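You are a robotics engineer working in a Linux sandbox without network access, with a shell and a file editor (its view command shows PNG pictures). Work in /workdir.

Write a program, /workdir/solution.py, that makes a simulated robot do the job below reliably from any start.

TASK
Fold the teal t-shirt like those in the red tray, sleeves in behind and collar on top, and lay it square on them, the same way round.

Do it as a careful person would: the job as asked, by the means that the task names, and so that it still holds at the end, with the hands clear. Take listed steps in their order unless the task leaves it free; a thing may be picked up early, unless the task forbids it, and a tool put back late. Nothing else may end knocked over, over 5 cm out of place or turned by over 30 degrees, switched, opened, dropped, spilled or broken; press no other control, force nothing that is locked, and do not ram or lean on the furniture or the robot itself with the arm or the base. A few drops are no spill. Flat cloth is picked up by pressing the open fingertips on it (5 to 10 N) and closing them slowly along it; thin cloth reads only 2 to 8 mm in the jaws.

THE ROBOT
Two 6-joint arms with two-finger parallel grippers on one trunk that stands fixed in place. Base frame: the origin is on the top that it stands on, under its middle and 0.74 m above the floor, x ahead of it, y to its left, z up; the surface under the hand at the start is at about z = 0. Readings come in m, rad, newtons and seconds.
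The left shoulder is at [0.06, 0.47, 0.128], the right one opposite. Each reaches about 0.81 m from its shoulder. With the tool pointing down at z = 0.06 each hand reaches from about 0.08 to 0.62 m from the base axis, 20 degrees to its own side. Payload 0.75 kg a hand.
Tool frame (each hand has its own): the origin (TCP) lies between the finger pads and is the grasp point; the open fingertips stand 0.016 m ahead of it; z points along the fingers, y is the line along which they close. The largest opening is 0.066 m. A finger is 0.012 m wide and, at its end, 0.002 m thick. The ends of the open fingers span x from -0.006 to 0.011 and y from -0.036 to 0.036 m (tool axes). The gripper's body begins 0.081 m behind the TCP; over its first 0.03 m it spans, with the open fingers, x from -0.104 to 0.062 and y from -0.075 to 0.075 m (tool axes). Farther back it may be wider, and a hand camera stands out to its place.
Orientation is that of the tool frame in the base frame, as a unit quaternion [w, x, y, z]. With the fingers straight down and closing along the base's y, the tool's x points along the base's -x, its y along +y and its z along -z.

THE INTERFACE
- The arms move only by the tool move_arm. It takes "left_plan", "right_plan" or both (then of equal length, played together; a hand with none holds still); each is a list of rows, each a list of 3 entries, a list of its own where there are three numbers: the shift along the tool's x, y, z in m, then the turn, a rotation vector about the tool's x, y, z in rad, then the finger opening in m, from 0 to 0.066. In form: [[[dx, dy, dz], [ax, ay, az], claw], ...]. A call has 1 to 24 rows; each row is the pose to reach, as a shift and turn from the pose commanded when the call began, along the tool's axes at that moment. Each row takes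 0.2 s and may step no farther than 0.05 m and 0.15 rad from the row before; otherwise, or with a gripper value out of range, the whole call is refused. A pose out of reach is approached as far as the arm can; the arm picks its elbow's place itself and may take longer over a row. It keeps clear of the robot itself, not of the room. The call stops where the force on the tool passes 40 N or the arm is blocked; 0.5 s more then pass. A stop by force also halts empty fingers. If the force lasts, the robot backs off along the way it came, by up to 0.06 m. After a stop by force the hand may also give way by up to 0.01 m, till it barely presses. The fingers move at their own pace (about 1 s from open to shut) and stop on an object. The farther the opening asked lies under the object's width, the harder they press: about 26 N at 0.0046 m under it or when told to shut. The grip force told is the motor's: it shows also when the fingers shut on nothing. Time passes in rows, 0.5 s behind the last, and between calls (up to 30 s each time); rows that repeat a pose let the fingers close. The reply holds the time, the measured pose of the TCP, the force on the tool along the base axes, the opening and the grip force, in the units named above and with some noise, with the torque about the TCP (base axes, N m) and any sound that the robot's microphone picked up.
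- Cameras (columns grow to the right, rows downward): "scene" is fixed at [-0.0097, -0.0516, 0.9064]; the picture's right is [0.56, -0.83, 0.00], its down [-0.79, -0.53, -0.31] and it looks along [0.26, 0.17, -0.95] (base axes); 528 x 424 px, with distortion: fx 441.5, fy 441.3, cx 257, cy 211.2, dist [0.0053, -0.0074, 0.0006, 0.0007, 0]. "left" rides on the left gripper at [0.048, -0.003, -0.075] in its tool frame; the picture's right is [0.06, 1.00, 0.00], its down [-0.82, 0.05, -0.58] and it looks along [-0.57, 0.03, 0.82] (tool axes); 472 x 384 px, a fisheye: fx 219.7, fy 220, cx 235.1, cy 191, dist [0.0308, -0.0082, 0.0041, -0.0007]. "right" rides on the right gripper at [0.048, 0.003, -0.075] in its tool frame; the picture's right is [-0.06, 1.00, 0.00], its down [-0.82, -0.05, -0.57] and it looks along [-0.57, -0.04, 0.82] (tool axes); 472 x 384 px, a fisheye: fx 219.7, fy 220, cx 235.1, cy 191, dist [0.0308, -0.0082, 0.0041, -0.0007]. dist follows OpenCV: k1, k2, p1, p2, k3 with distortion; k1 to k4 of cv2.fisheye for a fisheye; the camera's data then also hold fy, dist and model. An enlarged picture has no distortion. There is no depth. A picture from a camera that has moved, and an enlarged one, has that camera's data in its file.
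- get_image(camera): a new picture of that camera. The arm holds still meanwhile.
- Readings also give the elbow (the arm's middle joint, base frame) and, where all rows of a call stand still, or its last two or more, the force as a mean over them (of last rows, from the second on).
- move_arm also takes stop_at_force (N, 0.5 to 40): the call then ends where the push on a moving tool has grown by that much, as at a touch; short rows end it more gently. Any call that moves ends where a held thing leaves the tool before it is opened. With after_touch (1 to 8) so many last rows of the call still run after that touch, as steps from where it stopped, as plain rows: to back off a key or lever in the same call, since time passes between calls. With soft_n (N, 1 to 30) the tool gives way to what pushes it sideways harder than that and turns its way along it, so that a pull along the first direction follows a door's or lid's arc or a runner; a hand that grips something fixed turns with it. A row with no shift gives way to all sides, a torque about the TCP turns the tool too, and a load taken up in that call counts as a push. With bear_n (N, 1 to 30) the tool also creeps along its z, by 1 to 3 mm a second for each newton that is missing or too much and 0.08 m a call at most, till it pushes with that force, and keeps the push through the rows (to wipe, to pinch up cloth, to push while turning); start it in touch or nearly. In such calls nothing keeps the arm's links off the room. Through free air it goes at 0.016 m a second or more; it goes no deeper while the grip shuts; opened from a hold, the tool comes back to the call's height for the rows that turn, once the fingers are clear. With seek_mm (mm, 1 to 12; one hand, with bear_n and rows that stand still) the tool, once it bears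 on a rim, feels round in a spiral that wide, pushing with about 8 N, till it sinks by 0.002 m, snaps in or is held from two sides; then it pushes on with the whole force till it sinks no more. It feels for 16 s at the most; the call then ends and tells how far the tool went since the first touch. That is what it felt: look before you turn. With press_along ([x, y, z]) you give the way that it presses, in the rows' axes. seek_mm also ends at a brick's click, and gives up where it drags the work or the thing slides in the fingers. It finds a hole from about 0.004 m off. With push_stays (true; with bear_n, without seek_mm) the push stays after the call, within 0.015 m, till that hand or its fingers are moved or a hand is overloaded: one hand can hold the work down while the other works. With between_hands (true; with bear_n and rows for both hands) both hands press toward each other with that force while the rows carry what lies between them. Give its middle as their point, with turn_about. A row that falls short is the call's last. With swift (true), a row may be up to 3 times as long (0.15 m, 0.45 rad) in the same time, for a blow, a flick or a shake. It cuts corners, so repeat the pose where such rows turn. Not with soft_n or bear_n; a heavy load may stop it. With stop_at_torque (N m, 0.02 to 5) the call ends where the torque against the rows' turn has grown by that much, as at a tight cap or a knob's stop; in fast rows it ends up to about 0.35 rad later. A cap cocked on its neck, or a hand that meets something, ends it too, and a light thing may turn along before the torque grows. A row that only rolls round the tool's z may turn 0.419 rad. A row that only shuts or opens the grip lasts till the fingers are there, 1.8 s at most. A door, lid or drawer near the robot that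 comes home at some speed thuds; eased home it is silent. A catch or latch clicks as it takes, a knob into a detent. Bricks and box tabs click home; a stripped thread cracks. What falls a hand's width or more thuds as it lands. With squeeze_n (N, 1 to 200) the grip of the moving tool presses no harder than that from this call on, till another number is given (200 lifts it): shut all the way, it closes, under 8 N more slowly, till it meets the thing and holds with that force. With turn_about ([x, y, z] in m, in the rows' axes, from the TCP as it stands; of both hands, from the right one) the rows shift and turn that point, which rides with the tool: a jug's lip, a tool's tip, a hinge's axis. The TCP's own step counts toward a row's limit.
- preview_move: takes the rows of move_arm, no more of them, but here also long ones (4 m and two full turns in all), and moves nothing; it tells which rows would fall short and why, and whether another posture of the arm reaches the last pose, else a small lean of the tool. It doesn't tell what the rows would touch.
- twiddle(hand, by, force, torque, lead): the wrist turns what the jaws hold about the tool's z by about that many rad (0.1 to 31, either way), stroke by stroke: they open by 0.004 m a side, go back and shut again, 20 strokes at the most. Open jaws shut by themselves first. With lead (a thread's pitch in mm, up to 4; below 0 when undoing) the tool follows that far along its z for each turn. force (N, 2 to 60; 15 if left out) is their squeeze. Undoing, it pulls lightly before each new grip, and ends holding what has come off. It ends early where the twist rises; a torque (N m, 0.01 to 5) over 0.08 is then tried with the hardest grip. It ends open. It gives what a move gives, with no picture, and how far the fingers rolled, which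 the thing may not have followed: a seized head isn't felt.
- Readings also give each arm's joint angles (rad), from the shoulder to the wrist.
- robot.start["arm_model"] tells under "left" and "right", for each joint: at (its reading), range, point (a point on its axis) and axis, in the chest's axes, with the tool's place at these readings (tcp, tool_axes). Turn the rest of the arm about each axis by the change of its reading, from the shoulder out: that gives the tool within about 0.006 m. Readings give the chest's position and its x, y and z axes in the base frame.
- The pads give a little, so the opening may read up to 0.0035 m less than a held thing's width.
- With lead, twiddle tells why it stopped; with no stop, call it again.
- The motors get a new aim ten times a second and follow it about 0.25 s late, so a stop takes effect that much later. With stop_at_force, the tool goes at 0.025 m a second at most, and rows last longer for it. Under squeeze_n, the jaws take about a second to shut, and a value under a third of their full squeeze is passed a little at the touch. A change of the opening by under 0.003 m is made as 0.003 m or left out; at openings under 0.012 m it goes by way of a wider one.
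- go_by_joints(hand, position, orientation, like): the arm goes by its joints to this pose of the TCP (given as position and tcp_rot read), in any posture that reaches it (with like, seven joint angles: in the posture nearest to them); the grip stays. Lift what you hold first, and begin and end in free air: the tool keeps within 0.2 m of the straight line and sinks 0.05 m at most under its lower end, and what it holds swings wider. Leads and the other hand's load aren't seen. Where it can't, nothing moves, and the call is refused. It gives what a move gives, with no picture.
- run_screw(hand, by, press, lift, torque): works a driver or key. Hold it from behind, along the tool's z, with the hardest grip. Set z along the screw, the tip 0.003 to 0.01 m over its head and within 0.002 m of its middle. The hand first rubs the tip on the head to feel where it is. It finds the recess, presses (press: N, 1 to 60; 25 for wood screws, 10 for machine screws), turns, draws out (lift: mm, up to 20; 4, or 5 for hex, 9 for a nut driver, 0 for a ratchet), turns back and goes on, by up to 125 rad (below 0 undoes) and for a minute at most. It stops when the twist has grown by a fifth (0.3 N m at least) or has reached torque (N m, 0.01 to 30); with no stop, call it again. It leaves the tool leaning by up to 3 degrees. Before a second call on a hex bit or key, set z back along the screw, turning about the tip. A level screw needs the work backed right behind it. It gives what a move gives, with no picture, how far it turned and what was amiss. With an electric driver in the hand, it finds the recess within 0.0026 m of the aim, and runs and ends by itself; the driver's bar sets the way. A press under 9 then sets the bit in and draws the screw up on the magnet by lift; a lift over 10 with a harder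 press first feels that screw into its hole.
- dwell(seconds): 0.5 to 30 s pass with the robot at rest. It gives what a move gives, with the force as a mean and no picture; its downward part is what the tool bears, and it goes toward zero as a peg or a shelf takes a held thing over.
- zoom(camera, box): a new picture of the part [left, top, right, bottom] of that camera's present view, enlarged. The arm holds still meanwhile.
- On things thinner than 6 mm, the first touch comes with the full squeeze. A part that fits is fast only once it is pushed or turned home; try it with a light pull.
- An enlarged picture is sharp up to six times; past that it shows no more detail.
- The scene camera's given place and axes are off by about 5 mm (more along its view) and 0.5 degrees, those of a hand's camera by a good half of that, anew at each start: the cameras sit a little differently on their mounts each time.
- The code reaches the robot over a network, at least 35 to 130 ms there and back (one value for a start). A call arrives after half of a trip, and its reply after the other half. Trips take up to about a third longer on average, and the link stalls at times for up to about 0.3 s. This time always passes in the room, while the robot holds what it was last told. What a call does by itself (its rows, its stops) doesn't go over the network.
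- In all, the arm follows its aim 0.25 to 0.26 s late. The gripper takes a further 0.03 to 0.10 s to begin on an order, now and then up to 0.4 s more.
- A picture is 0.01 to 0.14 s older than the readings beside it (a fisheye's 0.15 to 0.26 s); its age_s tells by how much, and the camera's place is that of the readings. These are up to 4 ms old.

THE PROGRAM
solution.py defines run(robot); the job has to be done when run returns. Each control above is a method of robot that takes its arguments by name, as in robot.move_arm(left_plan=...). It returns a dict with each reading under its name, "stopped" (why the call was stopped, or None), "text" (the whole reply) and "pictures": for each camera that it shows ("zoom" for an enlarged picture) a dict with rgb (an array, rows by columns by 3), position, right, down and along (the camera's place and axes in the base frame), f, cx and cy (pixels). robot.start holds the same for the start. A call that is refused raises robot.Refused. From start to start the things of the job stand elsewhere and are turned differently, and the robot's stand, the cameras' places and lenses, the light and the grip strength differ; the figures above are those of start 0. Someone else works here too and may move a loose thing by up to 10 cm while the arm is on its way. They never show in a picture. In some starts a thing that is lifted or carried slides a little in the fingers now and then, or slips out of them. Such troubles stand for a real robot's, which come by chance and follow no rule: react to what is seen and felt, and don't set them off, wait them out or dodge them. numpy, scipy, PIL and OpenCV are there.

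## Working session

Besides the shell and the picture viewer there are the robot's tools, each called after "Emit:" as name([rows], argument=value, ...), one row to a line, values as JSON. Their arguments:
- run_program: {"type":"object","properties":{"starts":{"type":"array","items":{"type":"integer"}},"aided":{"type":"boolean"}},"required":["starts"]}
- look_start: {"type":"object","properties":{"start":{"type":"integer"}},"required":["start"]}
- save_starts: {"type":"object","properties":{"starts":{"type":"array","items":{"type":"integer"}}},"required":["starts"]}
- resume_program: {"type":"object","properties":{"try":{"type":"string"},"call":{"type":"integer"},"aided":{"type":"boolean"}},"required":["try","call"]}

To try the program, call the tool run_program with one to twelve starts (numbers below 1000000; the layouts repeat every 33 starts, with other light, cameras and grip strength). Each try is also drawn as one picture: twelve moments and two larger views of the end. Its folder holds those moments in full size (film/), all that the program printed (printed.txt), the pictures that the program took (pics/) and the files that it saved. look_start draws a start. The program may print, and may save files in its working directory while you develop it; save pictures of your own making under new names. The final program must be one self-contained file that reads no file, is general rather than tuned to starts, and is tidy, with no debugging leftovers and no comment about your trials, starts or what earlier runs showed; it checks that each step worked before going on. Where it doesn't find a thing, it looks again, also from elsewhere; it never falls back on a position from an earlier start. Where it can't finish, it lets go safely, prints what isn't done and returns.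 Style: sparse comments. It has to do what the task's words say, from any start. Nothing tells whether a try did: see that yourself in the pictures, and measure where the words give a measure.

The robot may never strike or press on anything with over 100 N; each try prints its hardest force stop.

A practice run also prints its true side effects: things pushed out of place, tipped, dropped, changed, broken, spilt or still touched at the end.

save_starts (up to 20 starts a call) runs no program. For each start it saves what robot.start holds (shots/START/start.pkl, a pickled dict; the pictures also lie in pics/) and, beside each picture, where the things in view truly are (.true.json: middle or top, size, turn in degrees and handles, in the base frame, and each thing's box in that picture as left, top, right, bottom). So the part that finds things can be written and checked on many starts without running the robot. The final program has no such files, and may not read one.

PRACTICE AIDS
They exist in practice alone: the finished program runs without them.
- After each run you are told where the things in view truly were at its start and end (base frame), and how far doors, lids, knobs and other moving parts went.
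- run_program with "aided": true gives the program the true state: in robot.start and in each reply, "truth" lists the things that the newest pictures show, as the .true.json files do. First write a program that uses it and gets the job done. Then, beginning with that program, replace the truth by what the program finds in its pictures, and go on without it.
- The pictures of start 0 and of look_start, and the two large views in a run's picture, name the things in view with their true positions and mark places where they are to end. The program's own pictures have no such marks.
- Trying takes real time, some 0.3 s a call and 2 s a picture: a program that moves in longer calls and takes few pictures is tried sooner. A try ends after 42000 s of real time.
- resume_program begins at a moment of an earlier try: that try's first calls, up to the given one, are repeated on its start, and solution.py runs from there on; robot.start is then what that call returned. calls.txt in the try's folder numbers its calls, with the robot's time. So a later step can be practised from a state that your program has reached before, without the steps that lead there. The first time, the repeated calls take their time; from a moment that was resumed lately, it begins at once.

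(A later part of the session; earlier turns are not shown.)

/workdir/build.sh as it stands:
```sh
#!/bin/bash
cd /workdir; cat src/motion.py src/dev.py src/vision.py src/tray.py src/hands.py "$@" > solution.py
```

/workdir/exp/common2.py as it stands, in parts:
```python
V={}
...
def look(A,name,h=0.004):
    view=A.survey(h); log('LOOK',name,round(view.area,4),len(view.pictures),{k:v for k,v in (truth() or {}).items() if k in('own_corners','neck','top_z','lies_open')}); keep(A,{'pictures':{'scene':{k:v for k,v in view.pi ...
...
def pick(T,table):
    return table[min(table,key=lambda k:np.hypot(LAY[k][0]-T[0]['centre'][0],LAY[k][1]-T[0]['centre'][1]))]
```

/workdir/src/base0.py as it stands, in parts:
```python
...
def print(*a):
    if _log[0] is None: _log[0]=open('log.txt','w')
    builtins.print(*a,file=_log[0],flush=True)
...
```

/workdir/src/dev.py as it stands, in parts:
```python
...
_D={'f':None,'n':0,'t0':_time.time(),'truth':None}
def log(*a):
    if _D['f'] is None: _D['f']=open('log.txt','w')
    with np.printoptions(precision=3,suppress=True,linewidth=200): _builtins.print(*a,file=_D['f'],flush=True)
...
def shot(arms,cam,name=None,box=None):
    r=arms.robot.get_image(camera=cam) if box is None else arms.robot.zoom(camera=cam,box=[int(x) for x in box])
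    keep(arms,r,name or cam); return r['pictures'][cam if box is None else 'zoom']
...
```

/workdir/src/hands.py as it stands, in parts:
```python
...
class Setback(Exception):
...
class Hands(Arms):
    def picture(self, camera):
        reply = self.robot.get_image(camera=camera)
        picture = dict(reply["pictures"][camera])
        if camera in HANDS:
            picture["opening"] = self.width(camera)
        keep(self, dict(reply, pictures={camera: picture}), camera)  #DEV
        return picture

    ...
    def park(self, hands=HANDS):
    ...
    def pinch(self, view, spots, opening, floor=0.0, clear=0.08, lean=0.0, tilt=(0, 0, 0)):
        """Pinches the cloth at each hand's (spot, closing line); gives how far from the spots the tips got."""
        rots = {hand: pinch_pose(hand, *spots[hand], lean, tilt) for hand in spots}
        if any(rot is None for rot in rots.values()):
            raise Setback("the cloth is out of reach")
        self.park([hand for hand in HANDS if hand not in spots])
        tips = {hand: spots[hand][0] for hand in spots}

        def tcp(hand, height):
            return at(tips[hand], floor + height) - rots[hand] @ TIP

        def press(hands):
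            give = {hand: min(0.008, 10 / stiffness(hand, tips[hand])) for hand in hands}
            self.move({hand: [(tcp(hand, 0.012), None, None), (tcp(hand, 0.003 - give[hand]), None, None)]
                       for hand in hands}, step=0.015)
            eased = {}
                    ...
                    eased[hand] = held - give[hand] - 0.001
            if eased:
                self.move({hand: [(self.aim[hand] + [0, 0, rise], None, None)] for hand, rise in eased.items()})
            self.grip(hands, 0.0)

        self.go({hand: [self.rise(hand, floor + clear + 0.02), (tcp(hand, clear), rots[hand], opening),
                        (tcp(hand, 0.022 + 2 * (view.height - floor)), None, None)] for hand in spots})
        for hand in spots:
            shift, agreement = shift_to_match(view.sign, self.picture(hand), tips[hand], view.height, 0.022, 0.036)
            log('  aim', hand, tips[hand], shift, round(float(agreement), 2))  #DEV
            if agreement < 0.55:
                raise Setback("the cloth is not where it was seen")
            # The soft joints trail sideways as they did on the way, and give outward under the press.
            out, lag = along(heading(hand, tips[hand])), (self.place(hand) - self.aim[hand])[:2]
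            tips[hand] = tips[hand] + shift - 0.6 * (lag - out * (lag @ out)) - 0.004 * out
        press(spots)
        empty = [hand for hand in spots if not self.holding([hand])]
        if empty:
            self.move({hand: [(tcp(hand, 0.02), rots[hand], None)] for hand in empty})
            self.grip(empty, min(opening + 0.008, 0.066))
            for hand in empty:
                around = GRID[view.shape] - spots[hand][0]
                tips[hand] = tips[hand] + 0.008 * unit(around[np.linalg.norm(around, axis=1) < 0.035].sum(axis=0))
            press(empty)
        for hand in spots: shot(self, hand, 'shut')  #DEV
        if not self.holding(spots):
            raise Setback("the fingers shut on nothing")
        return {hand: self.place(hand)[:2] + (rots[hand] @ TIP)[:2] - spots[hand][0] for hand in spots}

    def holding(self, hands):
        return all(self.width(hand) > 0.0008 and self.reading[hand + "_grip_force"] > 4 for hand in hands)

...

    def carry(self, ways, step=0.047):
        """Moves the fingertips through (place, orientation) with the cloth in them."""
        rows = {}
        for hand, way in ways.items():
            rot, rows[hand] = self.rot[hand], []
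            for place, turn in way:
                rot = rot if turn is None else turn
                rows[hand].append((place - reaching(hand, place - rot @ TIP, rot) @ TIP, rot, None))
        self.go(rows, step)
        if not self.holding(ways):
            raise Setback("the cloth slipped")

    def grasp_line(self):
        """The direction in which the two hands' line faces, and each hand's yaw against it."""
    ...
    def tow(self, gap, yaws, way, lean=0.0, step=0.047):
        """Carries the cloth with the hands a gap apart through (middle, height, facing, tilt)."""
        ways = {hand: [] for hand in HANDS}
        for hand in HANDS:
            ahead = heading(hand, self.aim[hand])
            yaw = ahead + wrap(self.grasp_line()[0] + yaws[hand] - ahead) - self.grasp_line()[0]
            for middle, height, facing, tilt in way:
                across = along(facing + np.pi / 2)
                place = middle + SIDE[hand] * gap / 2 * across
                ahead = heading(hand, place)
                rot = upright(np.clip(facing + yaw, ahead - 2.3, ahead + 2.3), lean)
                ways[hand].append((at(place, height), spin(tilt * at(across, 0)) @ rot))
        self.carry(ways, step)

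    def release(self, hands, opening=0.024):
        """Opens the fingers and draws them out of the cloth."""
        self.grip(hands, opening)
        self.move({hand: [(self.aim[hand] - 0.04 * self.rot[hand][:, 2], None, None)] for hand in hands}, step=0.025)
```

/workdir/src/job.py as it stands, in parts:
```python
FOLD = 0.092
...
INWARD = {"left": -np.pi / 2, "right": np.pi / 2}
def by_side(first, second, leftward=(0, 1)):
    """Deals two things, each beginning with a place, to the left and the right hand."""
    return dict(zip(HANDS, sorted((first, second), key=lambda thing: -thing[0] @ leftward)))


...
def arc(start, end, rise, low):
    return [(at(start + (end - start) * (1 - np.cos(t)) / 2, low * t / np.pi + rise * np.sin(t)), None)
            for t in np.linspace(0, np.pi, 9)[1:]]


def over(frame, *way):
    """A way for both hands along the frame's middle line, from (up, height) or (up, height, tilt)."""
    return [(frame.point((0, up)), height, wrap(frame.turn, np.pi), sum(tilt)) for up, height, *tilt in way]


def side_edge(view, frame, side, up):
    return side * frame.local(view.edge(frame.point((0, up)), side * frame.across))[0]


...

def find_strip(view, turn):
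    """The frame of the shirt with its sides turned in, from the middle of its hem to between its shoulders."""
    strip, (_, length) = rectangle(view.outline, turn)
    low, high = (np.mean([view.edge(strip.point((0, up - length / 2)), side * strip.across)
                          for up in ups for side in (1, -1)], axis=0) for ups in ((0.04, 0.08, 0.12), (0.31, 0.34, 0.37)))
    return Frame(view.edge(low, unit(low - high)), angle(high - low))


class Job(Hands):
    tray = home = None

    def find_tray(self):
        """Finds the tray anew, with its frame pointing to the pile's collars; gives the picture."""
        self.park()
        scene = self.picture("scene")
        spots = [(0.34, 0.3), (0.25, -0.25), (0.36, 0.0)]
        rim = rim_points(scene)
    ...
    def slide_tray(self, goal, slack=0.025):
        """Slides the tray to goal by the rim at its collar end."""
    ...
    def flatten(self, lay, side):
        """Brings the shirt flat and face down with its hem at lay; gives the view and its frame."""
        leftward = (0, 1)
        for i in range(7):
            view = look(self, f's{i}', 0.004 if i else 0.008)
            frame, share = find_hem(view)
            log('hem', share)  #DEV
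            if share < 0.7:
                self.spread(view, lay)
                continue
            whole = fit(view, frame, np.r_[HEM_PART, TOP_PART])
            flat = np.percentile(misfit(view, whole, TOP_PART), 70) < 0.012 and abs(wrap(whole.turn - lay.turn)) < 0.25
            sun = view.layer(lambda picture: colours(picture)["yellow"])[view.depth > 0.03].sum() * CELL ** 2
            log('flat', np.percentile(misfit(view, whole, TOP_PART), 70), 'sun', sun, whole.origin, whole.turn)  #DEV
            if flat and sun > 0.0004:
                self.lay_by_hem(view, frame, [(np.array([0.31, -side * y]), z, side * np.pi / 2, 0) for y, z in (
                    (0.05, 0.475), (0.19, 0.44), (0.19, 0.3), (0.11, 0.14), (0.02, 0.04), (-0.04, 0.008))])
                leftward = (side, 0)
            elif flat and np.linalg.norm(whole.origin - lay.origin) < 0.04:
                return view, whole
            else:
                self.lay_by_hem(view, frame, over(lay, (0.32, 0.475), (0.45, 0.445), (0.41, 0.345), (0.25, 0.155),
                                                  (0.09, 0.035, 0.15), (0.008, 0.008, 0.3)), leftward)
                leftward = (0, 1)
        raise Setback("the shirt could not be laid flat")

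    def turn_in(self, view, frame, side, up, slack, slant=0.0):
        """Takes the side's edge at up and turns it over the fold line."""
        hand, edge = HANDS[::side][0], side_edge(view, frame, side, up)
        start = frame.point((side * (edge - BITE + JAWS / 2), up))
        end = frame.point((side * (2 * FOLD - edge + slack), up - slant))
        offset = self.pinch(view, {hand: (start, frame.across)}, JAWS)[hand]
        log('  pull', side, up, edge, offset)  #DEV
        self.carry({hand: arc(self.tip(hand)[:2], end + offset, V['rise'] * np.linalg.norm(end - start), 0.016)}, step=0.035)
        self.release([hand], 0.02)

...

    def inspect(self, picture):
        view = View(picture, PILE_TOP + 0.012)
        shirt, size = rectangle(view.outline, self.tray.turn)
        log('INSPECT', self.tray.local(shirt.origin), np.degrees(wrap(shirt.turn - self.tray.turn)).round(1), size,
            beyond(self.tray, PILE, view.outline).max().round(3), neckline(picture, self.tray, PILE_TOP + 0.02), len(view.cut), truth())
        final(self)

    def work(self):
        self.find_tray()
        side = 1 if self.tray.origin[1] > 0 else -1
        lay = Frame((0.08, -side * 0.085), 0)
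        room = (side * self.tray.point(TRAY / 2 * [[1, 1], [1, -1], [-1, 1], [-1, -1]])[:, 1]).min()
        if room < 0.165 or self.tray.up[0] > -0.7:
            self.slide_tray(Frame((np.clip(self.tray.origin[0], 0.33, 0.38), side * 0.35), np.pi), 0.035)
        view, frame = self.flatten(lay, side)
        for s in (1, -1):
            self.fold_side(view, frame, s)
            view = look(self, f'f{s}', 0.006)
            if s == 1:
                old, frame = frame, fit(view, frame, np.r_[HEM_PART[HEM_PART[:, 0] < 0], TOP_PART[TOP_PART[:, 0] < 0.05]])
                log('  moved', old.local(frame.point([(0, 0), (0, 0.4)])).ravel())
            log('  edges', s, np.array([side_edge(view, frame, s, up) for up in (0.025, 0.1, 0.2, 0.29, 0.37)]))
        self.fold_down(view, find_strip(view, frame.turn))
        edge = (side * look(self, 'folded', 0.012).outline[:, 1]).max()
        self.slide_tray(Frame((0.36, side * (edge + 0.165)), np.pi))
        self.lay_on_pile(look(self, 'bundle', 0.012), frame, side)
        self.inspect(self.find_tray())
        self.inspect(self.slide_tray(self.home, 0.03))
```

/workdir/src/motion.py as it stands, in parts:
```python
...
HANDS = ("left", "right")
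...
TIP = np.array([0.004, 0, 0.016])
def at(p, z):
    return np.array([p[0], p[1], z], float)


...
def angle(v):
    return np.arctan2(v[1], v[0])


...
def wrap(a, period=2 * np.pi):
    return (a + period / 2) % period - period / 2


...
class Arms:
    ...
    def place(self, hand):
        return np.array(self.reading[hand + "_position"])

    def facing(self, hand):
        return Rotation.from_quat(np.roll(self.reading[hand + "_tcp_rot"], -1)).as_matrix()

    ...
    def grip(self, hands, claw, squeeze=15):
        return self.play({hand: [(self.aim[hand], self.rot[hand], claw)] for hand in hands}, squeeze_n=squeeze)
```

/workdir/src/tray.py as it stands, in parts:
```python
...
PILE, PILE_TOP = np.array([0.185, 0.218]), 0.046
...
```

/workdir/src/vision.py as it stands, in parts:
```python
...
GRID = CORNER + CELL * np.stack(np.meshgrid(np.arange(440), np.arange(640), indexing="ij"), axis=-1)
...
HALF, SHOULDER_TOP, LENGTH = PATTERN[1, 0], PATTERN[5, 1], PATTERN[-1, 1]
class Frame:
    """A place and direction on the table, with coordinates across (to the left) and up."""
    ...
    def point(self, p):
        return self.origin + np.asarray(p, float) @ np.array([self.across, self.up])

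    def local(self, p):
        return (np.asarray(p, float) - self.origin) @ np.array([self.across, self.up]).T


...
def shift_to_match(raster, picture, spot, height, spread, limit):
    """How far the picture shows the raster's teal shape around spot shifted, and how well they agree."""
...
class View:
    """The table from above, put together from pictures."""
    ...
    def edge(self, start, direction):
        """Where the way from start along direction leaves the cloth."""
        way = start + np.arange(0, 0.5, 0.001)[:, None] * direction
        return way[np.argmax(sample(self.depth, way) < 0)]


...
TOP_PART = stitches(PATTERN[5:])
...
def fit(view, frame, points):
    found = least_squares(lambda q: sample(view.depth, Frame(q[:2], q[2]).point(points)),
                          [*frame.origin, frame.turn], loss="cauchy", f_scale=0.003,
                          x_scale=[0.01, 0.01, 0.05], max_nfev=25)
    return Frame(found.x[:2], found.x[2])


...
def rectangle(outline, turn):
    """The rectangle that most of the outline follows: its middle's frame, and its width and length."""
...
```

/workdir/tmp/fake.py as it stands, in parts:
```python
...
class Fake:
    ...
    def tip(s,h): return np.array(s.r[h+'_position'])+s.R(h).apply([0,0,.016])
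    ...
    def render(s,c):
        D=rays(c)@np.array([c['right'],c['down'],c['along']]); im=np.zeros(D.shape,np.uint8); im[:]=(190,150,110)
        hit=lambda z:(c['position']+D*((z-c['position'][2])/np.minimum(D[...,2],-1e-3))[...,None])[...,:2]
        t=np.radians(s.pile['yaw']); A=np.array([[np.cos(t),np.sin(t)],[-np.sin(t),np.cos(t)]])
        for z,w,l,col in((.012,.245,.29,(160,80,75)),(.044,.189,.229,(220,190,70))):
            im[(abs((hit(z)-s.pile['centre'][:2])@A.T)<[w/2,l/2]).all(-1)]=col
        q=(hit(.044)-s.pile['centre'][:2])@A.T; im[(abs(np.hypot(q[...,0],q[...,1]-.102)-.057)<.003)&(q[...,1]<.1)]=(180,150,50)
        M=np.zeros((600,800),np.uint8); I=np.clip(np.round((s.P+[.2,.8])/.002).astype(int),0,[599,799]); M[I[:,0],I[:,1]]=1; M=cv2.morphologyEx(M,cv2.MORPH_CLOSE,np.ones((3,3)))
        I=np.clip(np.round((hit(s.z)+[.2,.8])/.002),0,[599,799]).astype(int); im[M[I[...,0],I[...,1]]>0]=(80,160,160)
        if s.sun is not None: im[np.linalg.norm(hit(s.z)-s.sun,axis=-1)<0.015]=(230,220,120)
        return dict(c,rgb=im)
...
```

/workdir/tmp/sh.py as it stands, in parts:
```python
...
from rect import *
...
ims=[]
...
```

View /workdir/tmp/v.png

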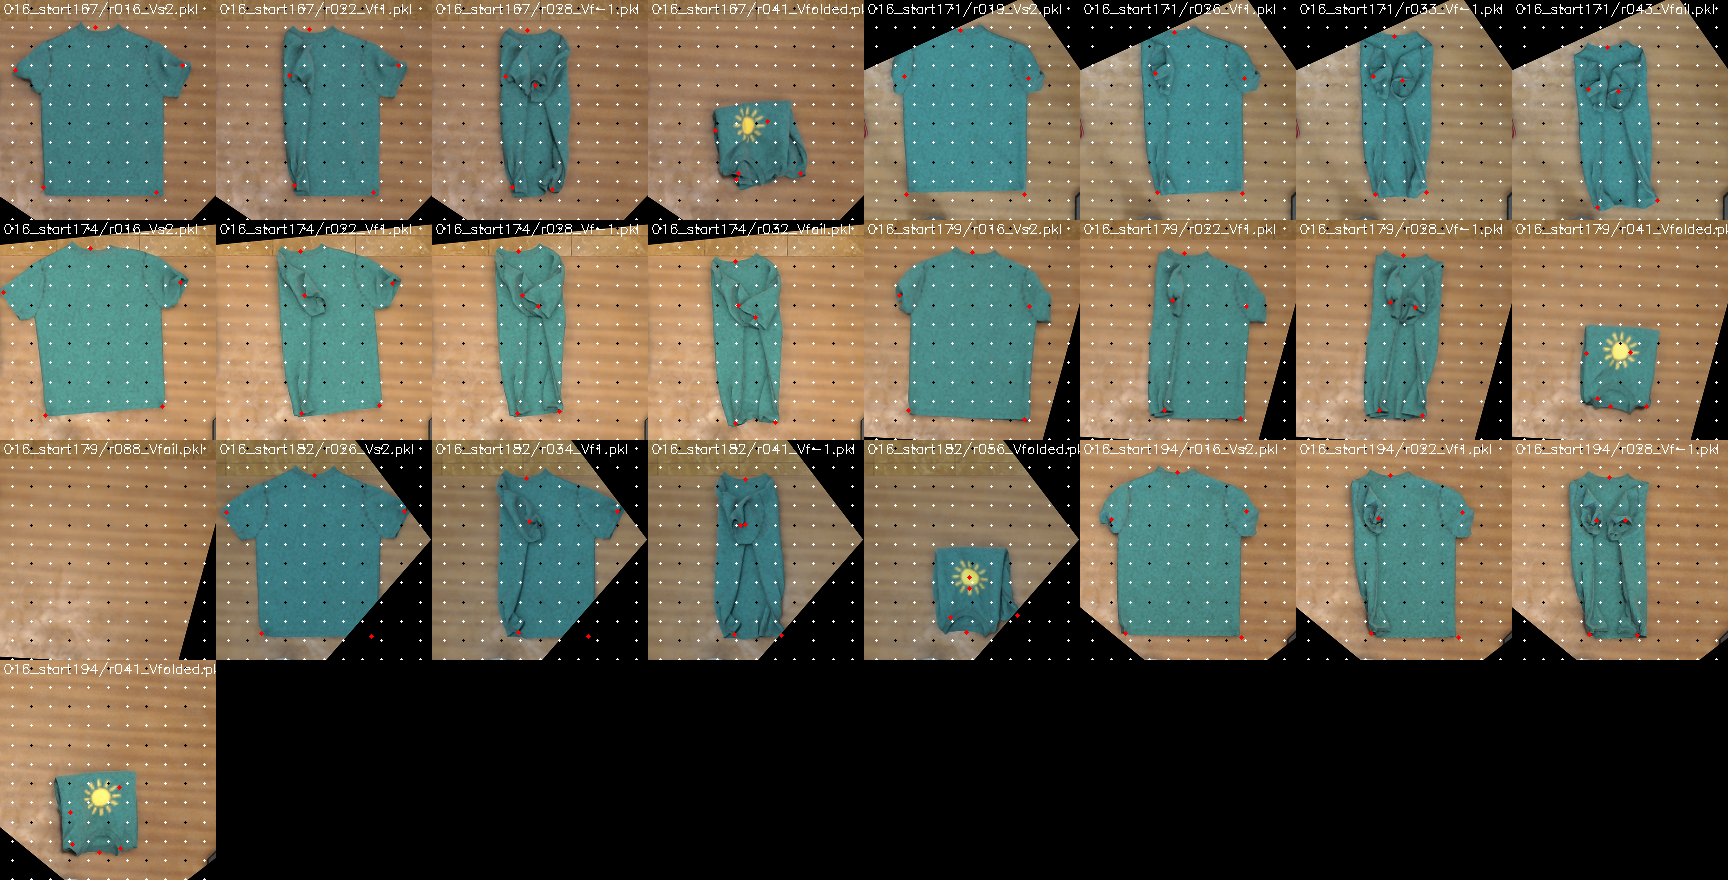

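```bash
cd /workdir
python3 - <<'E'
import re
p='src/hands.py'; s=open(p).read()
s=s.replace('''gives how far from the spots the tips got."""''','''gives how each hand saw its spot shifted."""''')
s=s.replace('''        tips = {hand: spots[hand][0] for hand in spots}
''','''        tips, shifts = {hand: spots[hand][0] for hand in spots}, {}
''')
s=s.replace('''            shift, agreement = shift_to_match(view.sign, self.picture(hand), tips[hand], view.height, 0.022, 0.036)
            log('  aim', hand, tips[hand], shift, round(float(agreement), 2))  #DEV''','''            shifts[hand], agreement = shift_to_match(view.sign, self.picture(hand), tips[hand], view.height, 0.022, 0.036)
            log('  aim', hand, tips[hand], shifts[hand], round(float(agreement), 2))  #DEV''')
s=s.replace("tips[hand] = tips[hand] + shift - 0.6","tips[hand] = tips[hand] + shifts[hand] - 0.6")
s=s.replace('''        return {hand: self.place(hand)[:2] + (rots[hand] @ TIP)[:2] - spots[hand][0] for hand in spots}
''','''        log('  got', *[self.reached(hand) - spots[hand][0] - shifts[hand] for hand in spots])  #DEV
        return shifts
''')
s=s.replace('''    def carry(self, ways, step=0.047):
        """Moves the fingertips through (place, orientation) with the cloth in them."""''','''    def reached(self, hand):
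        return (self.place(hand) + self.facing(hand) @ TIP)[:2]

    def gap(self):
        return np.linalg.norm(self.reached("left") - self.reached("right"))

    def carry(self, ways, step=0.047):
        """Moves the fingertips through (place, orientation); tells whether they still hold the cloth."""''')
s=s.replace('''        if not self.holding(ways):
            raise Setback("the cloth slipped")

    def grasp''','''        return self.holding(ways)

    def grasp''')
s=s.replace('''        self.carry(ways, step)
''','''        if not self.carry(ways, step):
            raise Setback("the cloth slipped")
''')
open(p,'w').write(s)

p='src/job.py'; s=open(p).read()
a=s.index('def find_strip'); b=s.index('class Job')
s=s[:a]+'''def midway(view, frame, ups):
    return np.mean([view.edge(frame.point((0, up)), side * frame.across) for up in ups for side in (1, -1)], axis=0)


def middle_line(view, low, high):
    """The frame at the hem that runs through both places on the cloth."""
    line = Frame(low, angle(high - low))
    hem = np.median([line.local(view.edge(line.point((across, 0)), -line.up))[1] for across in np.arange(-2, 3) * 0.02])
    return Frame(line.point((0, hem)), line.turn)


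def sleeve(view, frame, side):
    """Where to take the sleeve's outer edge: across and up."""
    points = frame.local(GRID[view.shape]) * [side, 1]
    points = points[points[:, 1] > 0.2]
    up = np.clip(points[points[:, 0] > points[:, 0].max() - 0.03, 1].mean() - 0.02, 0.255, 0.3)
    return np.array([side_edge(view, frame, side, up), up])


'''+s[b:]
a=s.index('    def turn_in'); b=s.index('    def inspect')
s=s[:a]+'''    def turn_in(self, view, frame, side, edge, end, bite=0.024):
        """Takes the side's edge and turns it over the fold line to end; both are given as outward and up."""
        hand = HANDS[::side][0]
        start, end = frame.point((side * (edge[0] - bite / 2 + 0.004), edge[1])), frame.point((side * end[0], end[1]))
        shift = self.pinch(view, {hand: (start, frame.across)}, bite + 0.008)[hand]
        held = self.carry({hand: arc(self.tip(hand)[:2], end + shift, 0.33 * np.linalg.norm(end - start), 0.016)}, step=0.035)
        log('  pull', side, np.array(edge), frame.local(end), frame.local(self.reached(hand) - shift), held)  #DEV
        self.release([hand], 0.02)

    def fold_sides(self, view, frame):
        """Turns in both corners of the hem, then both sleeves; gives the view and the frame of the strip."""
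        cuffs = {side: sleeve(view, frame, side) for side in (1, -1)}
        todo, up = (1, -1), V['hu']
        for i in range(3):
            for side in todo:
                self.turn_in(view, frame, side, (side_edge(view, frame, side, up), up), (2 * FOLD - HALF + V['hs'], up))
            view = look(self, f'h{i}', 0.006)
            edges(view, frame)  #DEV
            todo, up = [side for side in (1, -1) if side_edge(view, frame, side, 0.03) > FOLD + 0.025], 0.03
            if not todo:
                break
        else:
            raise Setback("the hem's corners would not turn in")
        neck = fit(view, frame, TOP_PART[np.abs(TOP_PART[:, 0]) < 0.1]).point((0, LENGTH))
        old, frame = frame, middle_line(view, midway(view, frame, (0.03, 0.06, 0.09)), neck)
        log('  moved', old.local(frame.point([(0, 0), (0, 0.4)])).ravel(), cuffs)  #DEV
        for side in (1, -1):
            end = 2 * FOLD - cuffs[side][0] + V['ss'], cuffs[side][1] + V['slant']
            self.turn_in(view, frame, side, sleeve(view, frame, side), end, 0.03)
        view = look(self, 'strip', 0.006)
        edges(view, frame)  #DEV
        return view, middle_line(view, midway(view, frame, (0.04, 0.08, 0.12)), midway(view, frame, (0.31, 0.34, 0.37)))

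    def fold_down(self, view, strip):
        """Lifts the shoulders, which draws the strip out, and lays them just beyond the hem."""
        across = np.clip(np.mean([side_edge(view, strip, side, 0.38) for side in (1, -1)]) - 0.018, 0.052, 0.08)
        tops = [strip.local(view.edge(strip.point((side * across, 0.35)), strip.up))[1] for side in (1, -1)]
        top, lean = min(np.mean(tops), min(tops) + 0.004) - 0.012, 0.42
        spots = [(strip.point((side * across, top)), strip.up) for side in (1, -1)]
        shifts = self.pinch(view, by_side(*spots), 0.044, lean=lean, tilt=V['tilt'] * at(strip.across, 0))
        gap, shift = self.gap() + 0.002, np.mean(list(shifts.values()), axis=0)
        line = Frame(strip.origin + shift, strip.turn)
        self.tow(gap, INWARD, over(line, (top + 0.005, 0.05, V['tilt']), (top + 0.02, V['lift'], 0)), lean, step=0.035)
        lifted = View(self.picture("scene"), 0.006)
        hem = strip.local(lifted.edge(strip.point((0, 0.22)), -strip.up))[1]
        panel = middle_line(lifted, *(midway(lifted, strip, hem + ups) for ups in np.array([[0.025, 0.05], [0.12, 0.15]])))
        log('drag', hem, 'tops', np.array(tops), 'gap', gap, 'panel', strip.local(panel.origin), wrap(panel.turn - strip.turn))  #DEV
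        edges(lifted, panel)  #DEV
        if abs(hem - V['lift'] + 0.07) > 0.06:
            raise Setback("the strip did not follow its shoulders")
        line = Frame(panel.point((0, -V['short'])) + shift, panel.turn)
        self.tow(gap, INWARD, over(line, (0.23, V['lift']), (0.12, 0.145), (0.035, 0.075, -V['rt']), (0, 0.028, -V['rt'])), lean, step=0.04)
        log('  down', panel.local((self.reached('left') + self.reached('right')) / 2 - shift))  #DEV
        self.release(HANDS, 0.03)

    def lay_on_pile(self, view, frame, side):
        """Draws the bundle onto the pile by its fold; its open end trails all the way, which keeps it shut."""
        bundle, (width, length) = rectangle(view.outline, frame.turn)
        log('bundle', bundle.origin, np.degrees(bundle.turn), width, length)  #DEV
        lean = 0.42
        spots = [(view.edge(bundle.point((across, 0)), bundle.up) - 0.008 * bundle.up, bundle.up) for across in (0.068, -0.068)]
        self.pinch(view, by_side(*spots), 0.04, lean=lean)
        gap = self.gap() + 0.002
        wide, pile = (Frame(self.tray.origin + [0, side * lead], self.tray.turn) for lead in (0.03, 0.006))
        self.tow(gap, INWARD, over(bundle, (length / 2 - 0.03, 0.07), (length / 2 - V['z'], V['z'])) + over(wide, (0.17, V['z'])), lean, step=0.035)
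        self.tow(gap, INWARD, over(pile, (0.08, 0.14), (-0.02, 0.115)), lean, step=0.03)
        off = self.tray.local((self.reached("left") + self.reached("right")) / 2)[0]
        pile = Frame(pile.point((-off, 0)), pile.turn)
        self.tow(gap, INWARD, over(pile, (-0.075, 0.085), (-0.098, PILE_TOP + 0.024)), lean, step=0.03)
        log('  laid', off, self.tray.local((self.reached('left') + self.reached('right')) / 2))  #DEV
        for hand in HANDS: shot(self, hand, 'laid')  #DEV
        self.release(HANDS, 0.03)

'''+s[b:]
a=s.index("        for s in (1, -1):\n            self.fold_side"); b=s.index("        edge = (side * look")
s=s[:a]+"        self.fold_down(*self.fold_sides(view, frame))\n"+s[b:]
s=s.replace("        self.inspect(self.slide_tray(self.home, 0.03))","        if V.get('home'): self.inspect(self.slide_tray(self.home, 0.03))")
s=s.replace('''over(lay, (0.32, 0.475), (0.45, 0.445), (0.41, 0.345), (0.25, 0.155),
                                                  (0.09, 0.035, 0.15), (0.008, 0.008, 0.3)), leftward)''','''over(lay, (0.32, 0.475), (0.45 + V['far'], 0.445 + V['far'] / 2), (0.41 + V['far'], 0.345),
                                                  (0.25 + V['far'] / 2, 0.155), (0.09, 0.035, 0.15), (0.008, 0.008, 0.3)), leftward)''')
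open(p,'w').write(s)
open('exp/common2.py','a').write('''def edges(view,frame):
    for s in (1,-1): log('  edges', s, np.array([side_edge(view, frame, s, up) for up in (0.025, 0.06, 0.12, 0.2, 0.29, 0.34, 0.38)]))
''')
E
cat > exp/e12.py <<'E'
def run(robot):
    A=Job(robot); T=robot.start['truth']; _D['truth']=T
    V.update(zip(('hu','hs','ss','slant','tilt','rt','lift','short','z','far'),pick(T,{
      17:(.06,.014,.032,.01,.06,.3,.19,.035,.125,0),
      9:(.06,.014,.032,.01,.06,.3,.19,.035,.125,.05),
      2:(.07,.014,.032,.025,0,.3,.18,.035,.125,0),
      29:(.05,.014,.04,.01,.06,.2,.19,.035,.125,.05),
      14:(.07,.010,.04,.025,.06,.3,.19,.035,.125,0),
      6:(.05,.018,.032,0,.06,.3,.19,.035,.125,.05)}))); log(V)
    try: A.work()
    except Setback as e:
        log('SETBACK',e,A.reading['text']); print('setback',e); A.grip(HANDS,0.04); look(A,'fail')
    A.park()
E
./build.sh src/job.py exp/common2.py exp/e12.py && timeout 550 python3 tmp/fake.py 17 9 6; grep -hE 'edges|drag|^bundle|SETB|pull|moved|laid |down' /tmp/fk/9/log.txt | cut -c1-200
```

```text
setback the strip did not follow its shoulders
17 ok 137 short: [] 0 roll 1.56 bend (np.float64(0.74), 'right', [0.14, -0.24, 0.01], 73)
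setback the strip did not follow its shoulders
9 ok 142 short: [] 0 roll 1.41 bend (np.float64(0.57), 'left', [0.57, 0.07, 0.47], 42)
setback the strip did not follow its shoulders
6 ok 136 short: [] 0 roll 1.42 bend (np.float64(0.57), 'left', [0.57, 0.07, 0.47], 41)
  pull 1 [0.16 0.06] [0.04 0.06] [0.04 0.06] True
  pull -1 [0.159 0.06 ] [-0.04  0.06] [-0.04  0.06] True
  edges 1 [0.1   0.1   0.1   0.16  0.223 0.234 0.156]
  edges -1 [0.095 0.095 0.097 0.159 0.223 0.234 0.158]
  moved [ 0.002 -0.001  0.001  0.399] {1: array([0.227, 0.3  ]), -1: array([0.226, 0.298])}
  pull 1 [0.225 0.3  ] [-0.011  0.31 ] [-0.011  0.31 ] True
  pull -1 [0.227 0.3  ] [0.01  0.308] [0.01  0.308] True
  edges 1 [0.091 0.093 0.096 0.1   0.105 0.109 0.111]
  edges -1 [0.091 0.092 0.093 0.097 0.103 0.104 0.106]
drag 0.0 tops [0.415 0.417] gap 0.16931901855618703 panel [-0.001  0.001] 0.00256409694478954
  edges 1 [0.091 0.093 0.095 0.099 0.103 0.107 0.109]
  edges -1 [0.09  0.092 0.094 0.098 0.105 0.106 0.108]
SETBACK the strip did not follow its shoulders time_s: 0.0
```

```bash
cd /workdir && python3 - <<'E'
p='tmp/fake.py'; s=open(p).read()
s=s.replace("M=np.zeros((600,800),np.uint8); I=np.clip(np.round((s.P+[.2,.8])","P=s.P+([.12,0] if len(s.held)==2 and s.tip('left')[0]>.45 and s.tip('left')[2]>.15 else 0); M=np.zeros((600,800),np.uint8); I=np.clip(np.round((P+[.2,.8])")
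open(p,'w').write(s)
E
timeout 550 python3 tmp/fake.py 17 2 29 14; grep -hE 'drag|^bundle|SETB|laid |down|INSP' /tmp/fk/2/log.txt | cut -c1-200; mkdir -p old/src018; cp src/*.py old/src018/
```

```text
17 ok 186 short: [] 0 roll 1.56 bend (np.float64(0.34), 'right', [0.16, -0.17, 0.04], 128)
2 ok 189 short: [] 0 roll 1.39 bend (np.float64(0.33), 'right', [0.16, -0.17, 0.04], 131)
29 ok 200 short: [] 0 roll 1.56 bend (np.float64(0.34), 'right', [0.17, -0.17, 0.04], 145)
14 ok 189 short: [] 0 roll 1.39 bend (np.float64(0.34), 'right', [0.16, -0.17, 0.04], 133)
drag 0.11999999999999998 tops [0.417 0.417] gap 0.1693039569818301 panel [-0.001  0.121] 0.007692155975648873
  down [-0.    -0.035]
bundle [ 0.263 -0.082] 0.17927497790913655 0.20196813507581354 0.24012897331894476
  laid -0.005863420491787274 [ 0.    -0.098]
INSPECT [0.003 0.003] -0.2 [0.189 0.23 ] 0.011 (np.float32(7.6873654e-08), (np.float64(-0.001999999999999981), np.float64(0.08400000000000002))) 8 {'name': 'teal t-shirt', 'centre': [0.281, -0.073, 0.
```

Emit:
run_program(starts=[248,240,233,260,245,237], aided=true)

```text
start 248: the program ran to its end; ended at 172 s after 129 calls; force stops 0; side effects: pile tray was pushed out of place; picture: runs/018_start248/film.png
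truly, at the start (base frame, m): teal t-shirt middle [0.306, -0.056, 0.032], its own corners (two of the hem, then the upper outer ends) [[0.377, -0.02, 0.001], [0.314, -0.056, 0.001], [0.222, 0.015, 0.001], [0.387, -0.105, 0.001]], the middle of its top edge [0.22, -0.068, 0.005], 20% lying open; folded yellow t-shirt middle [0.318, 0.303, 0.035], turned 87.0 degrees; folded white t-shirt middle [0.32, 0.303, 0.014], turned 85.0 degrees; red linen tray middle [0.321, 0.3, 0.007], turned 86.0 degrees
truly, at the end (base frame, m): teal t-shirt middle [0.361, 0.192, 0.057], its own corners (two of the hem, then the upper outer ends) [[0.312, 0.164, 0.055], [0.315, 0.204, 0.054], [0.331, 0.173, 0.058], [0.32, 0.117, 0.056]], the middle of its top edge [0.233, 0.188, 0.039], 32% lying open; folded yellow t-shirt middle [0.353, 0.201, 0.035], turned 96.0 degrees; folded white t-shirt middle [0.352, 0.194, 0.014], turned 94.0 degrees; red linen tray middle [0.356, 0.198, 0.007], turned 95.0 degrees

start 240: the program ran to its end; ended at 185 s after 134 calls; force stops 0; side effects: pile tray was pushed out of place; picture: runs/018_start240/film.png
truly, at the start (base frame, m): teal t-shirt middle [0.257, -0.011, 0.032], its own corners (two of the hem, then the upper outer ends) [[0.336, -0.006, 0.001], [0.264, -0.015, 0.001], [0.206, 0.086, 0.001], [0.313, -0.087, 0.001]], the middle of its top edge [0.173, 0.01, 0.005], 20% lying open; folded yellow t-shirt middle [0.355, 0.313, 0.035], turned 94.0 degrees; folded white t-shirt middle [0.355, 0.308, 0.014], turned 91.0 degrees; red linen tray middle [0.358, 0.31, 0.007], turned 93.0 degrees
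truly, at the end (base frame, m): teal t-shirt middle [0.364, 0.197, 0.057], its own corners (two of the hem, then the upper outer ends) [[0.306, 0.182, 0.053], [0.309, 0.225, 0.054], [0.297, 0.189, 0.06], [0.369, 0.1, 0.045]], the middle of its top edge [0.242, 0.219, 0.041], 32% lying open; folded white t-shirt middle [0.359, 0.193, 0.014], turned 87.0 degrees; red linen tray middle [0.36, 0.192, 0.007], turned 89.0 degrees

start 233: the program ran to its end; ended at 171 s after 130 calls; force stops 0; side effects: pile tray was pushed out of place; picture: runs/018_start233/film.png
truly, at the start (base frame, m): teal t-shirt middle [0.281, -0.073, 0.032], its own corners (two of the hem, then the upper outer ends) [[0.36, -0.076, 0.001], [0.287, -0.077, 0.001], [0.242, 0.03, 0.001], [0.328, -0.155, 0.001]], the middle of its top edge [0.2, -0.042, 0.005], 21% lying open; folded yellow t-shirt middle [0.313, 0.336, 0.035], turned 81.0 degrees; folded white t-shirt middle [0.315, 0.338, 0.014], turned 78.0 degrees; red linen tray middle [0.316, 0.333, 0.007], turned 80.0 degrees
truly, at the end (base frame, m): teal t-shirt middle [0.368, 0.175, 0.059], its own corners (two of the hem, then the upper outer ends) [[0.294, 0.148, 0.058], [0.307, 0.233, 0.063], [0.31, 0.165, 0.059], [0.394, 0.161, 0.065]], the middle of its top edge [0.254, 0.159, 0.047], 30% lying open; folded yellow t-shirt middle [0.363, 0.179, 0.035], turned 94.0 degrees; folded white t-shirt middle [0.363, 0.174, 0.014], turned 91.0 degrees; red linen tray middle [0.366, 0.176, 0.007], turned 92.0 degrees

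start 260: the program ran to its end; ended at 177 s after 134 calls; force stops 0; side effects: pile tray was pushed out of place; picture: runs/018_start260/film.png
truly, at the start (base frame, m): teal t-shirt middle [0.348, -0.016, 0.032], its own corners (two of the hem, then the upper outer ends) [[0.419, 0.02, 0.001], [0.356, -0.016, 0.001], [0.263, 0.055, 0.001], [0.429, -0.064, 0.001]], the middle of its top edge [0.262, -0.029, 0.005], 21% lying open; folded yellow t-shirt middle [0.375, 0.36, 0.035], turned 98.0 degrees; folded white t-shirt middle [0.375, 0.352, 0.014], turned 96.0 degrees; red linen tray middle [0.378, 0.358, 0.007], turned 97.0 degrees
truly, at the end (base frame, m): teal t-shirt middle [0.375, 0.2, 0.054], its own corners (two of the hem, then the upper outer ends) [[0.321, 0.162, 0.057], [0.32, 0.209, 0.056], [0.322, 0.255, 0.064], [0.37, 0.128, 0.044]], the middle of its top edge [0.256, 0.181, 0.047], 32% lying open; folded yellow t-shirt middle [0.362, 0.228, 0.035], turned 94.0 degrees; folded white t-shirt middle [0.356, 0.22, 0.014], turned 92.0 degrees; red linen tray middle [0.357, 0.221, 0.007], turned 93.0 degrees

start 245: the program ran to its end; ended at 203 s after 151 calls; force stops 0; side effects: pile tray was pushed out of place; picture: runs/018_start245/film.png
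truly, at the start (base frame, m): teal t-shirt middle [0.303, 0.013, 0.032], its own corners (two of the hem, then the upper outer ends) [[0.381, 0.026, 0.001], [0.31, 0.01, 0.001], [0.244, 0.107, 0.001], [0.365, -0.058, 0.001]], the middle of its top edge [0.217, 0.028, 0.005], 21% lying open; folded yellow t-shirt middle [0.381, 0.356, 0.035], turned 84.0 degrees; folded white t-shirt middle [0.383, 0.358, 0.014], turned 81.0 degrees; red linen tray middle [0.384, 0.352, 0.007], turned 83.0 degrees
truly, at the end (base frame, m): teal t-shirt middle [0.355, 0.127, 0.056], its own corners (two of the hem, then the upper outer ends) [[0.298, 0.125, 0.054], [0.297, 0.156, 0.054], [0.318, 0.163, 0.059], [0.329, 0.043, 0.039]], the middle of its top edge [0.235, 0.127, 0.035], 30% lying open; folded yellow t-shirt middle [0.36, 0.153, 0.035], turned 84.0 degrees; folded white t-shirt middle [0.356, 0.157, 0.014], turned 83.0 degrees; red linen tray middle [0.356, 0.153, 0.007], turned 85.0 degrees

start 237: the program ran to its end; ended at 169 s after 130 calls; force stops 0; side effects: pile tray was pushed out of place; picture: runs/018_start237/film.png
truly, at the start (base frame, m): teal t-shirt middle [0.416, 0.083, 0.032], its own corners (two of the hem, then the upper outer ends) [[0.495, 0.084, 0.001], [0.422, 0.079, 0.001], [0.37, 0.183, 0.001], [0.468, 0.004, 0.001]], the middle of its top edge [0.333, 0.109, 0.005], 21% lying open; folded yellow t-shirt middle [0.364, 0.329, 0.035], turned 106.0 degrees; folded white t-shirt middle [0.365, 0.32, 0.014], turned 103.0 degrees; red linen tray middle [0.367, 0.327, 0.007], turned 104.0 degrees
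truly, at the end (base frame, m): teal t-shirt middle [0.372, 0.183, 0.059], its own corners (two of the hem, then the upper outer ends) [[0.294, 0.161, 0.057], [0.306, 0.202, 0.058], [0.367, 0.236, 0.07], [0.405, 0.117, 0.06]], the middle of its top edge [0.257, 0.181, 0.036], 27% lying open; folded yellow t-shirt middle [0.383, 0.191, 0.035], turned 89.0 degrees; folded white t-shirt middle [0.365, 0.19, 0.014], turned 86.0 degrees; red linen tray middle [0.365, 0.188, 0.007], turned 87.0 degrees
```

```bash
cd /workdir && rm -f tmp/v.png && python3 tmp/sh.py '018_*' 'Vs2,Vh0,Vstrip,Vfolded,Vfail' 8 0.0026 -0.38 0.18; for d in runs/018_*; do echo $d; grep -hE 'edges|drag|^bundle|SETB|pull|moved|laid |down|INSP' $d/log.txt | grep -v pic | cut -c1-150; done
```

```text
24
runs/018_start233
  pull 1 [0.155 0.07 ] [0.04 0.07] [0.043 0.074] True
  pull -1 [0.157 0.07 ] [-0.04  0.07] [-0.044  0.073] True
  edges 1 [0.077 0.081 0.088 0.115 0.21  0.18  0.137]
  edges -1 [0.082 0.081 0.081 0.124 0.185 0.154 0.104]
  moved [ 0.001 -0.002  0.002  0.398] {1: array([0.188, 0.3  ]), -1: array([0.198, 0.275])}
  pull 1 [0.21  0.279] [0.028 0.325] [0.03  0.326] True
  pull -1 [0.205 0.255] [-0.018  0.3  ] [-0.019  0.3  ] True
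  edges 1 [0.076 0.08  0.086 0.088 0.1   0.108 0.113]
  edges -1 [0.083 0.084 0.084 0.089 0.105 0.116 0.108]
drag 0.088 tops [0.411 0.392] gap 0.14688436159341936 panel [-0.01   0.087] 0.030759526070469168
  edges 1 [0.082 0.084 0.087 0.088 0.094 0.097 0.099]
  edges -1 [0.081 0.083 0.084 0.1   0.117 0.126 0.136]
  down [ 0.001 -0.032]
bundle [ 0.236 -0.098] -2.397107969977304 0.19504349943148397 0.21663335527487754
  laid -0.004319370807926586 [-0.001 -0.094]
INSPECT [0.001 0.004] 3.1 [0.197 0.209] 0.018 (np.float32(0.01804999), (np.float64(0.016000000000000035), np.float64(0.07800000000000001))) 21 {'name'
runs/018_start237
  pull 1 [0.16 0.05] [0.044 0.05 ] [0.048 0.052] True
  pull -1 [0.159 0.05 ] [-0.044  0.05 ] [-0.046  0.052] True
  edges 1 [0.078 0.084 0.098 0.116 0.179 0.173 0.145]
  edges -1 [0.089 0.091 0.095 0.109 0.174 0.168 0.123]
  moved [-0.006 -0.008  0.007  0.392] {1: array([0.199, 0.3  ]), -1: array([0.194, 0.295])}
  pull 1 [0.175 0.3  ] [0.017 0.3  ] [0.02  0.298] True
  pull -1 [0.182 0.286] [-0.022  0.295] [-0.024  0.292] True
  edges 1 [0.079 0.088 0.094 0.098 0.089 0.086 0.081]
  edges -1 [0.086 0.087 0.093 0.089 0.09  0.089 0.087]
drag 0.11899999999999998 tops [0.426 0.421] gap 0.11114193372867755 panel [-0.01   0.119] -0.03588202835315757
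  edges 1 [0.083 0.089 0.098 0.099 0.086 0.078 0.073]
  edges -1 [0.082 0.088 0.094 0.098 0.109 0.113 0.116]
  down [-0.001 -0.033]
bundle [ 0.264 -0.097] 0.49488626026720156 0.1852705363838231 0.21808441568638381
  laid -0.0037868333761065043 [-0.    -0.094]
INSPECT [ 0.005 -0.   ] 4.5 [0.183 0.21 ] 0.012 (np.float32(0.013750003), (np.float64(-0.024), np.float64(0.11400000000000005))) 11 {'name': 'teal t-s
runs/018_start240
  pull 1 [0.156 0.06 ] [0.04 0.06] [0.041 0.062] True
  pull -1 [0.158 0.06 ] [-0.04  0.06] [-0.045  0.064] True
  edges 1 [0.086 0.088 0.092 0.11  0.224 0.181 0.139]
  edges -1 [0.082 0.082 0.088 0.108 0.198 0.163 0.117]
  moved [ 0.003 -0.003  0.005  0.397] {1: array([0.229, 0.3  ]), -1: array([0.222, 0.3  ])}
  pull 1 [0.209 0.268] [-0.013  0.31 ] [-0.012  0.31 ] True
  pull -1 [0.202 0.257] [0.006 0.31 ] [0.003 0.31 ] True
  edges 1 [0.081 0.083 0.087 0.092 0.09  0.087 0.092]
  edges -1 [0.084 0.085 0.088 0.088 0.095 0.101 0.11 ]
drag 0.12300000000000004 tops [0.42  0.401] gap 0.13400199475536076 panel [0.004 0.124] -0.02563540852167767
  edges 1 [0.084 0.085 0.092 0.097 0.095 0.095 0.094]
  edges -1 [0.082 0.086 0.091 0.098 0.104 0.106 0.109]
  down [-0.003 -0.031]
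bundle [ 0.245 -0.089] 8.121901429027531 0.19715169267505833 0.23062686738116683
  laid -0.004968486637989475 [-0.001 -0.095]
INSPECT [-0.019  0.001] -4.5 [0.18  0.224] 0.032 (np.float32(0.032094564), (np.float64(-0.01199999999999999), np.float64(0.09800000000000003))) 73 {'n
runs/018_start245
  pull 1 [0.153 0.07 ] [0.036 0.07 ] [0.04 0.07] True
  pull -1 [0.156 0.07 ] [-0.036  0.07 ] [-0.04   0.072] True
  edges 1 [0.084 0.085 0.085 0.093 0.176 0.165 0.126]
  edges -1 [0.09  0.088 0.093 0.118 0.187 0.173 0.125]
  moved [-0.003 -0.005  0.005  0.395] {1: array([0.187, 0.3  ]), -1: array([0.198, 0.292])}
  pull 1 [0.171 0.292] [0.037 0.325] [0.037 0.325] True
  pull -1 [0.192 0.274] [-0.026  0.317] [-0.03   0.316] True
  edges 1 [0.083 0.085 0.086 0.088 0.088 0.085 0.085]
  edges -1 [0.086 0.09  0.095 0.097 0.106 0.116 0.12 ]
drag 0.11399999999999999 tops [0.418 0.404] gap 0.14590139670820543 panel [-0.011  0.114] -0.043562167228169635
  edges 1 [0.084 0.087 0.09  0.095 0.091 0.087 0.082]
  edges -1 [0.085 0.086 0.091 0.097 0.111 0.125 0.138]
  down [ 0.    -0.033]
bundle [ 0.262 -0.106] -1.973699348054186 0.1898256437742175 0.22853170626639513
  laid -0.005949610115766304 [ 0.    -0.095]
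INSPECT [ 0.022 -0.001] 7.2 [0.19  0.221] 0.032 (np.float32(0.03298974), (np.float64(0.02000000000000004), np.float64(0.07))) 9 {'name': 'teal t-shirt
runs/018_start248
  pull 1 [0.154 0.06 ] [0.04 0.06] [0.042 0.062] True
  pull -1 [0.157 0.06 ] [-0.04  0.06] [-0.044  0.06 ] True
  edges 1 [0.077 0.084 0.092 0.109 0.223 0.185 0.144]
  edges -1 [0.096 0.097 0.095 0.125 0.182 0.166 0.12 ]
  moved [-0.008 -0.005  0.003  0.395] {1: array([0.237, 0.299]), -1: array([0.203, 0.278])}
  pull 1 [0.218 0.273] [-0.021  0.309] [-0.018  0.31 ] True
  pull -1 [0.189 0.255] [-0.013  0.288] [-0.017  0.286] True
  edges 1 [0.084 0.088 0.092 0.094 0.092 0.09  0.084]
  edges -1 [0.091 0.091 0.091 0.091 0.097 0.105 0.113]
drag 0.11500000000000002 tops [0.422 0.405] gap 0.1620956720468114 panel [-0.     0.116] 0.04612111601451119
  edges 1 [0.084 0.089 0.094 0.091 0.085 0.078 0.072]
  edges -1 [0.087 0.09  0.095 0.102 0.117 0.127 0.139]
  down [ 0.    -0.032]
bundle [ 0.236 -0.088] 4.883803297195952 0.18410764303635332 0.23551428769702204
  laid -0.005540416216141787 [-0.    -0.094]
INSPECT [0.005 0.001] 0.9 [0.193 0.23 ] 0.018 (np.float32(0.030089078), (np.float64(0.008000000000000028), np.float64(0.07))) 0 {'name': 'teal t-shirt
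runs/018_start260
  pull 1 [0.151 0.05 ] [0.04 0.05] [0.043 0.054] True
  pull -1 [0.158 0.05 ] [-0.04  0.05] [-0.044  0.051] True
  edges 1 [0.081 0.087 0.093 0.116 0.191 0.182 0.133]
  edges -1 [0.092 0.093 0.104 0.131 0.191 0.168 0.114]
  moved [-0.005 -0.003  0.003  0.397] {1: array([0.197, 0.293]), -1: array([0.198, 0.284])}
  pull 1 [0.19  0.281] [0.027 0.303] [0.03  0.304] True
  pull -1 [0.189 0.261] [-0.026  0.294] [-0.029  0.292] True
  edges 1 [0.085 0.09  0.096 0.099 0.098 0.104 0.109]
  edges -1 [0.087 0.089 0.089 0.086 0.099 0.109 0.113]
drag 0.11699999999999997 tops [0.412 0.397] gap 0.16446411674074457 panel [0.002 0.118] 0.02563540852167767
  edges 1 [0.085 0.091 0.097 0.099 0.089 0.079 0.045]
  edges -1 [0.086 0.09  0.096 0.108 0.136 0.162 0.161]
  down [-0.    -0.031]
bundle [ 0.261 -0.072] 2.0726216165341738 0.2078006088199161 0.2208307931689992
  laid -0.004187941634146413 [-0.002 -0.094]
INSPECT [ 0.013 -0.011] 4.6 [0.192 0.22 ] 0.024 (np.float32(0.014325675), (np.float64(0.02200000000000004), np.float64(0.11400000000000005))) 17 {'nam
```

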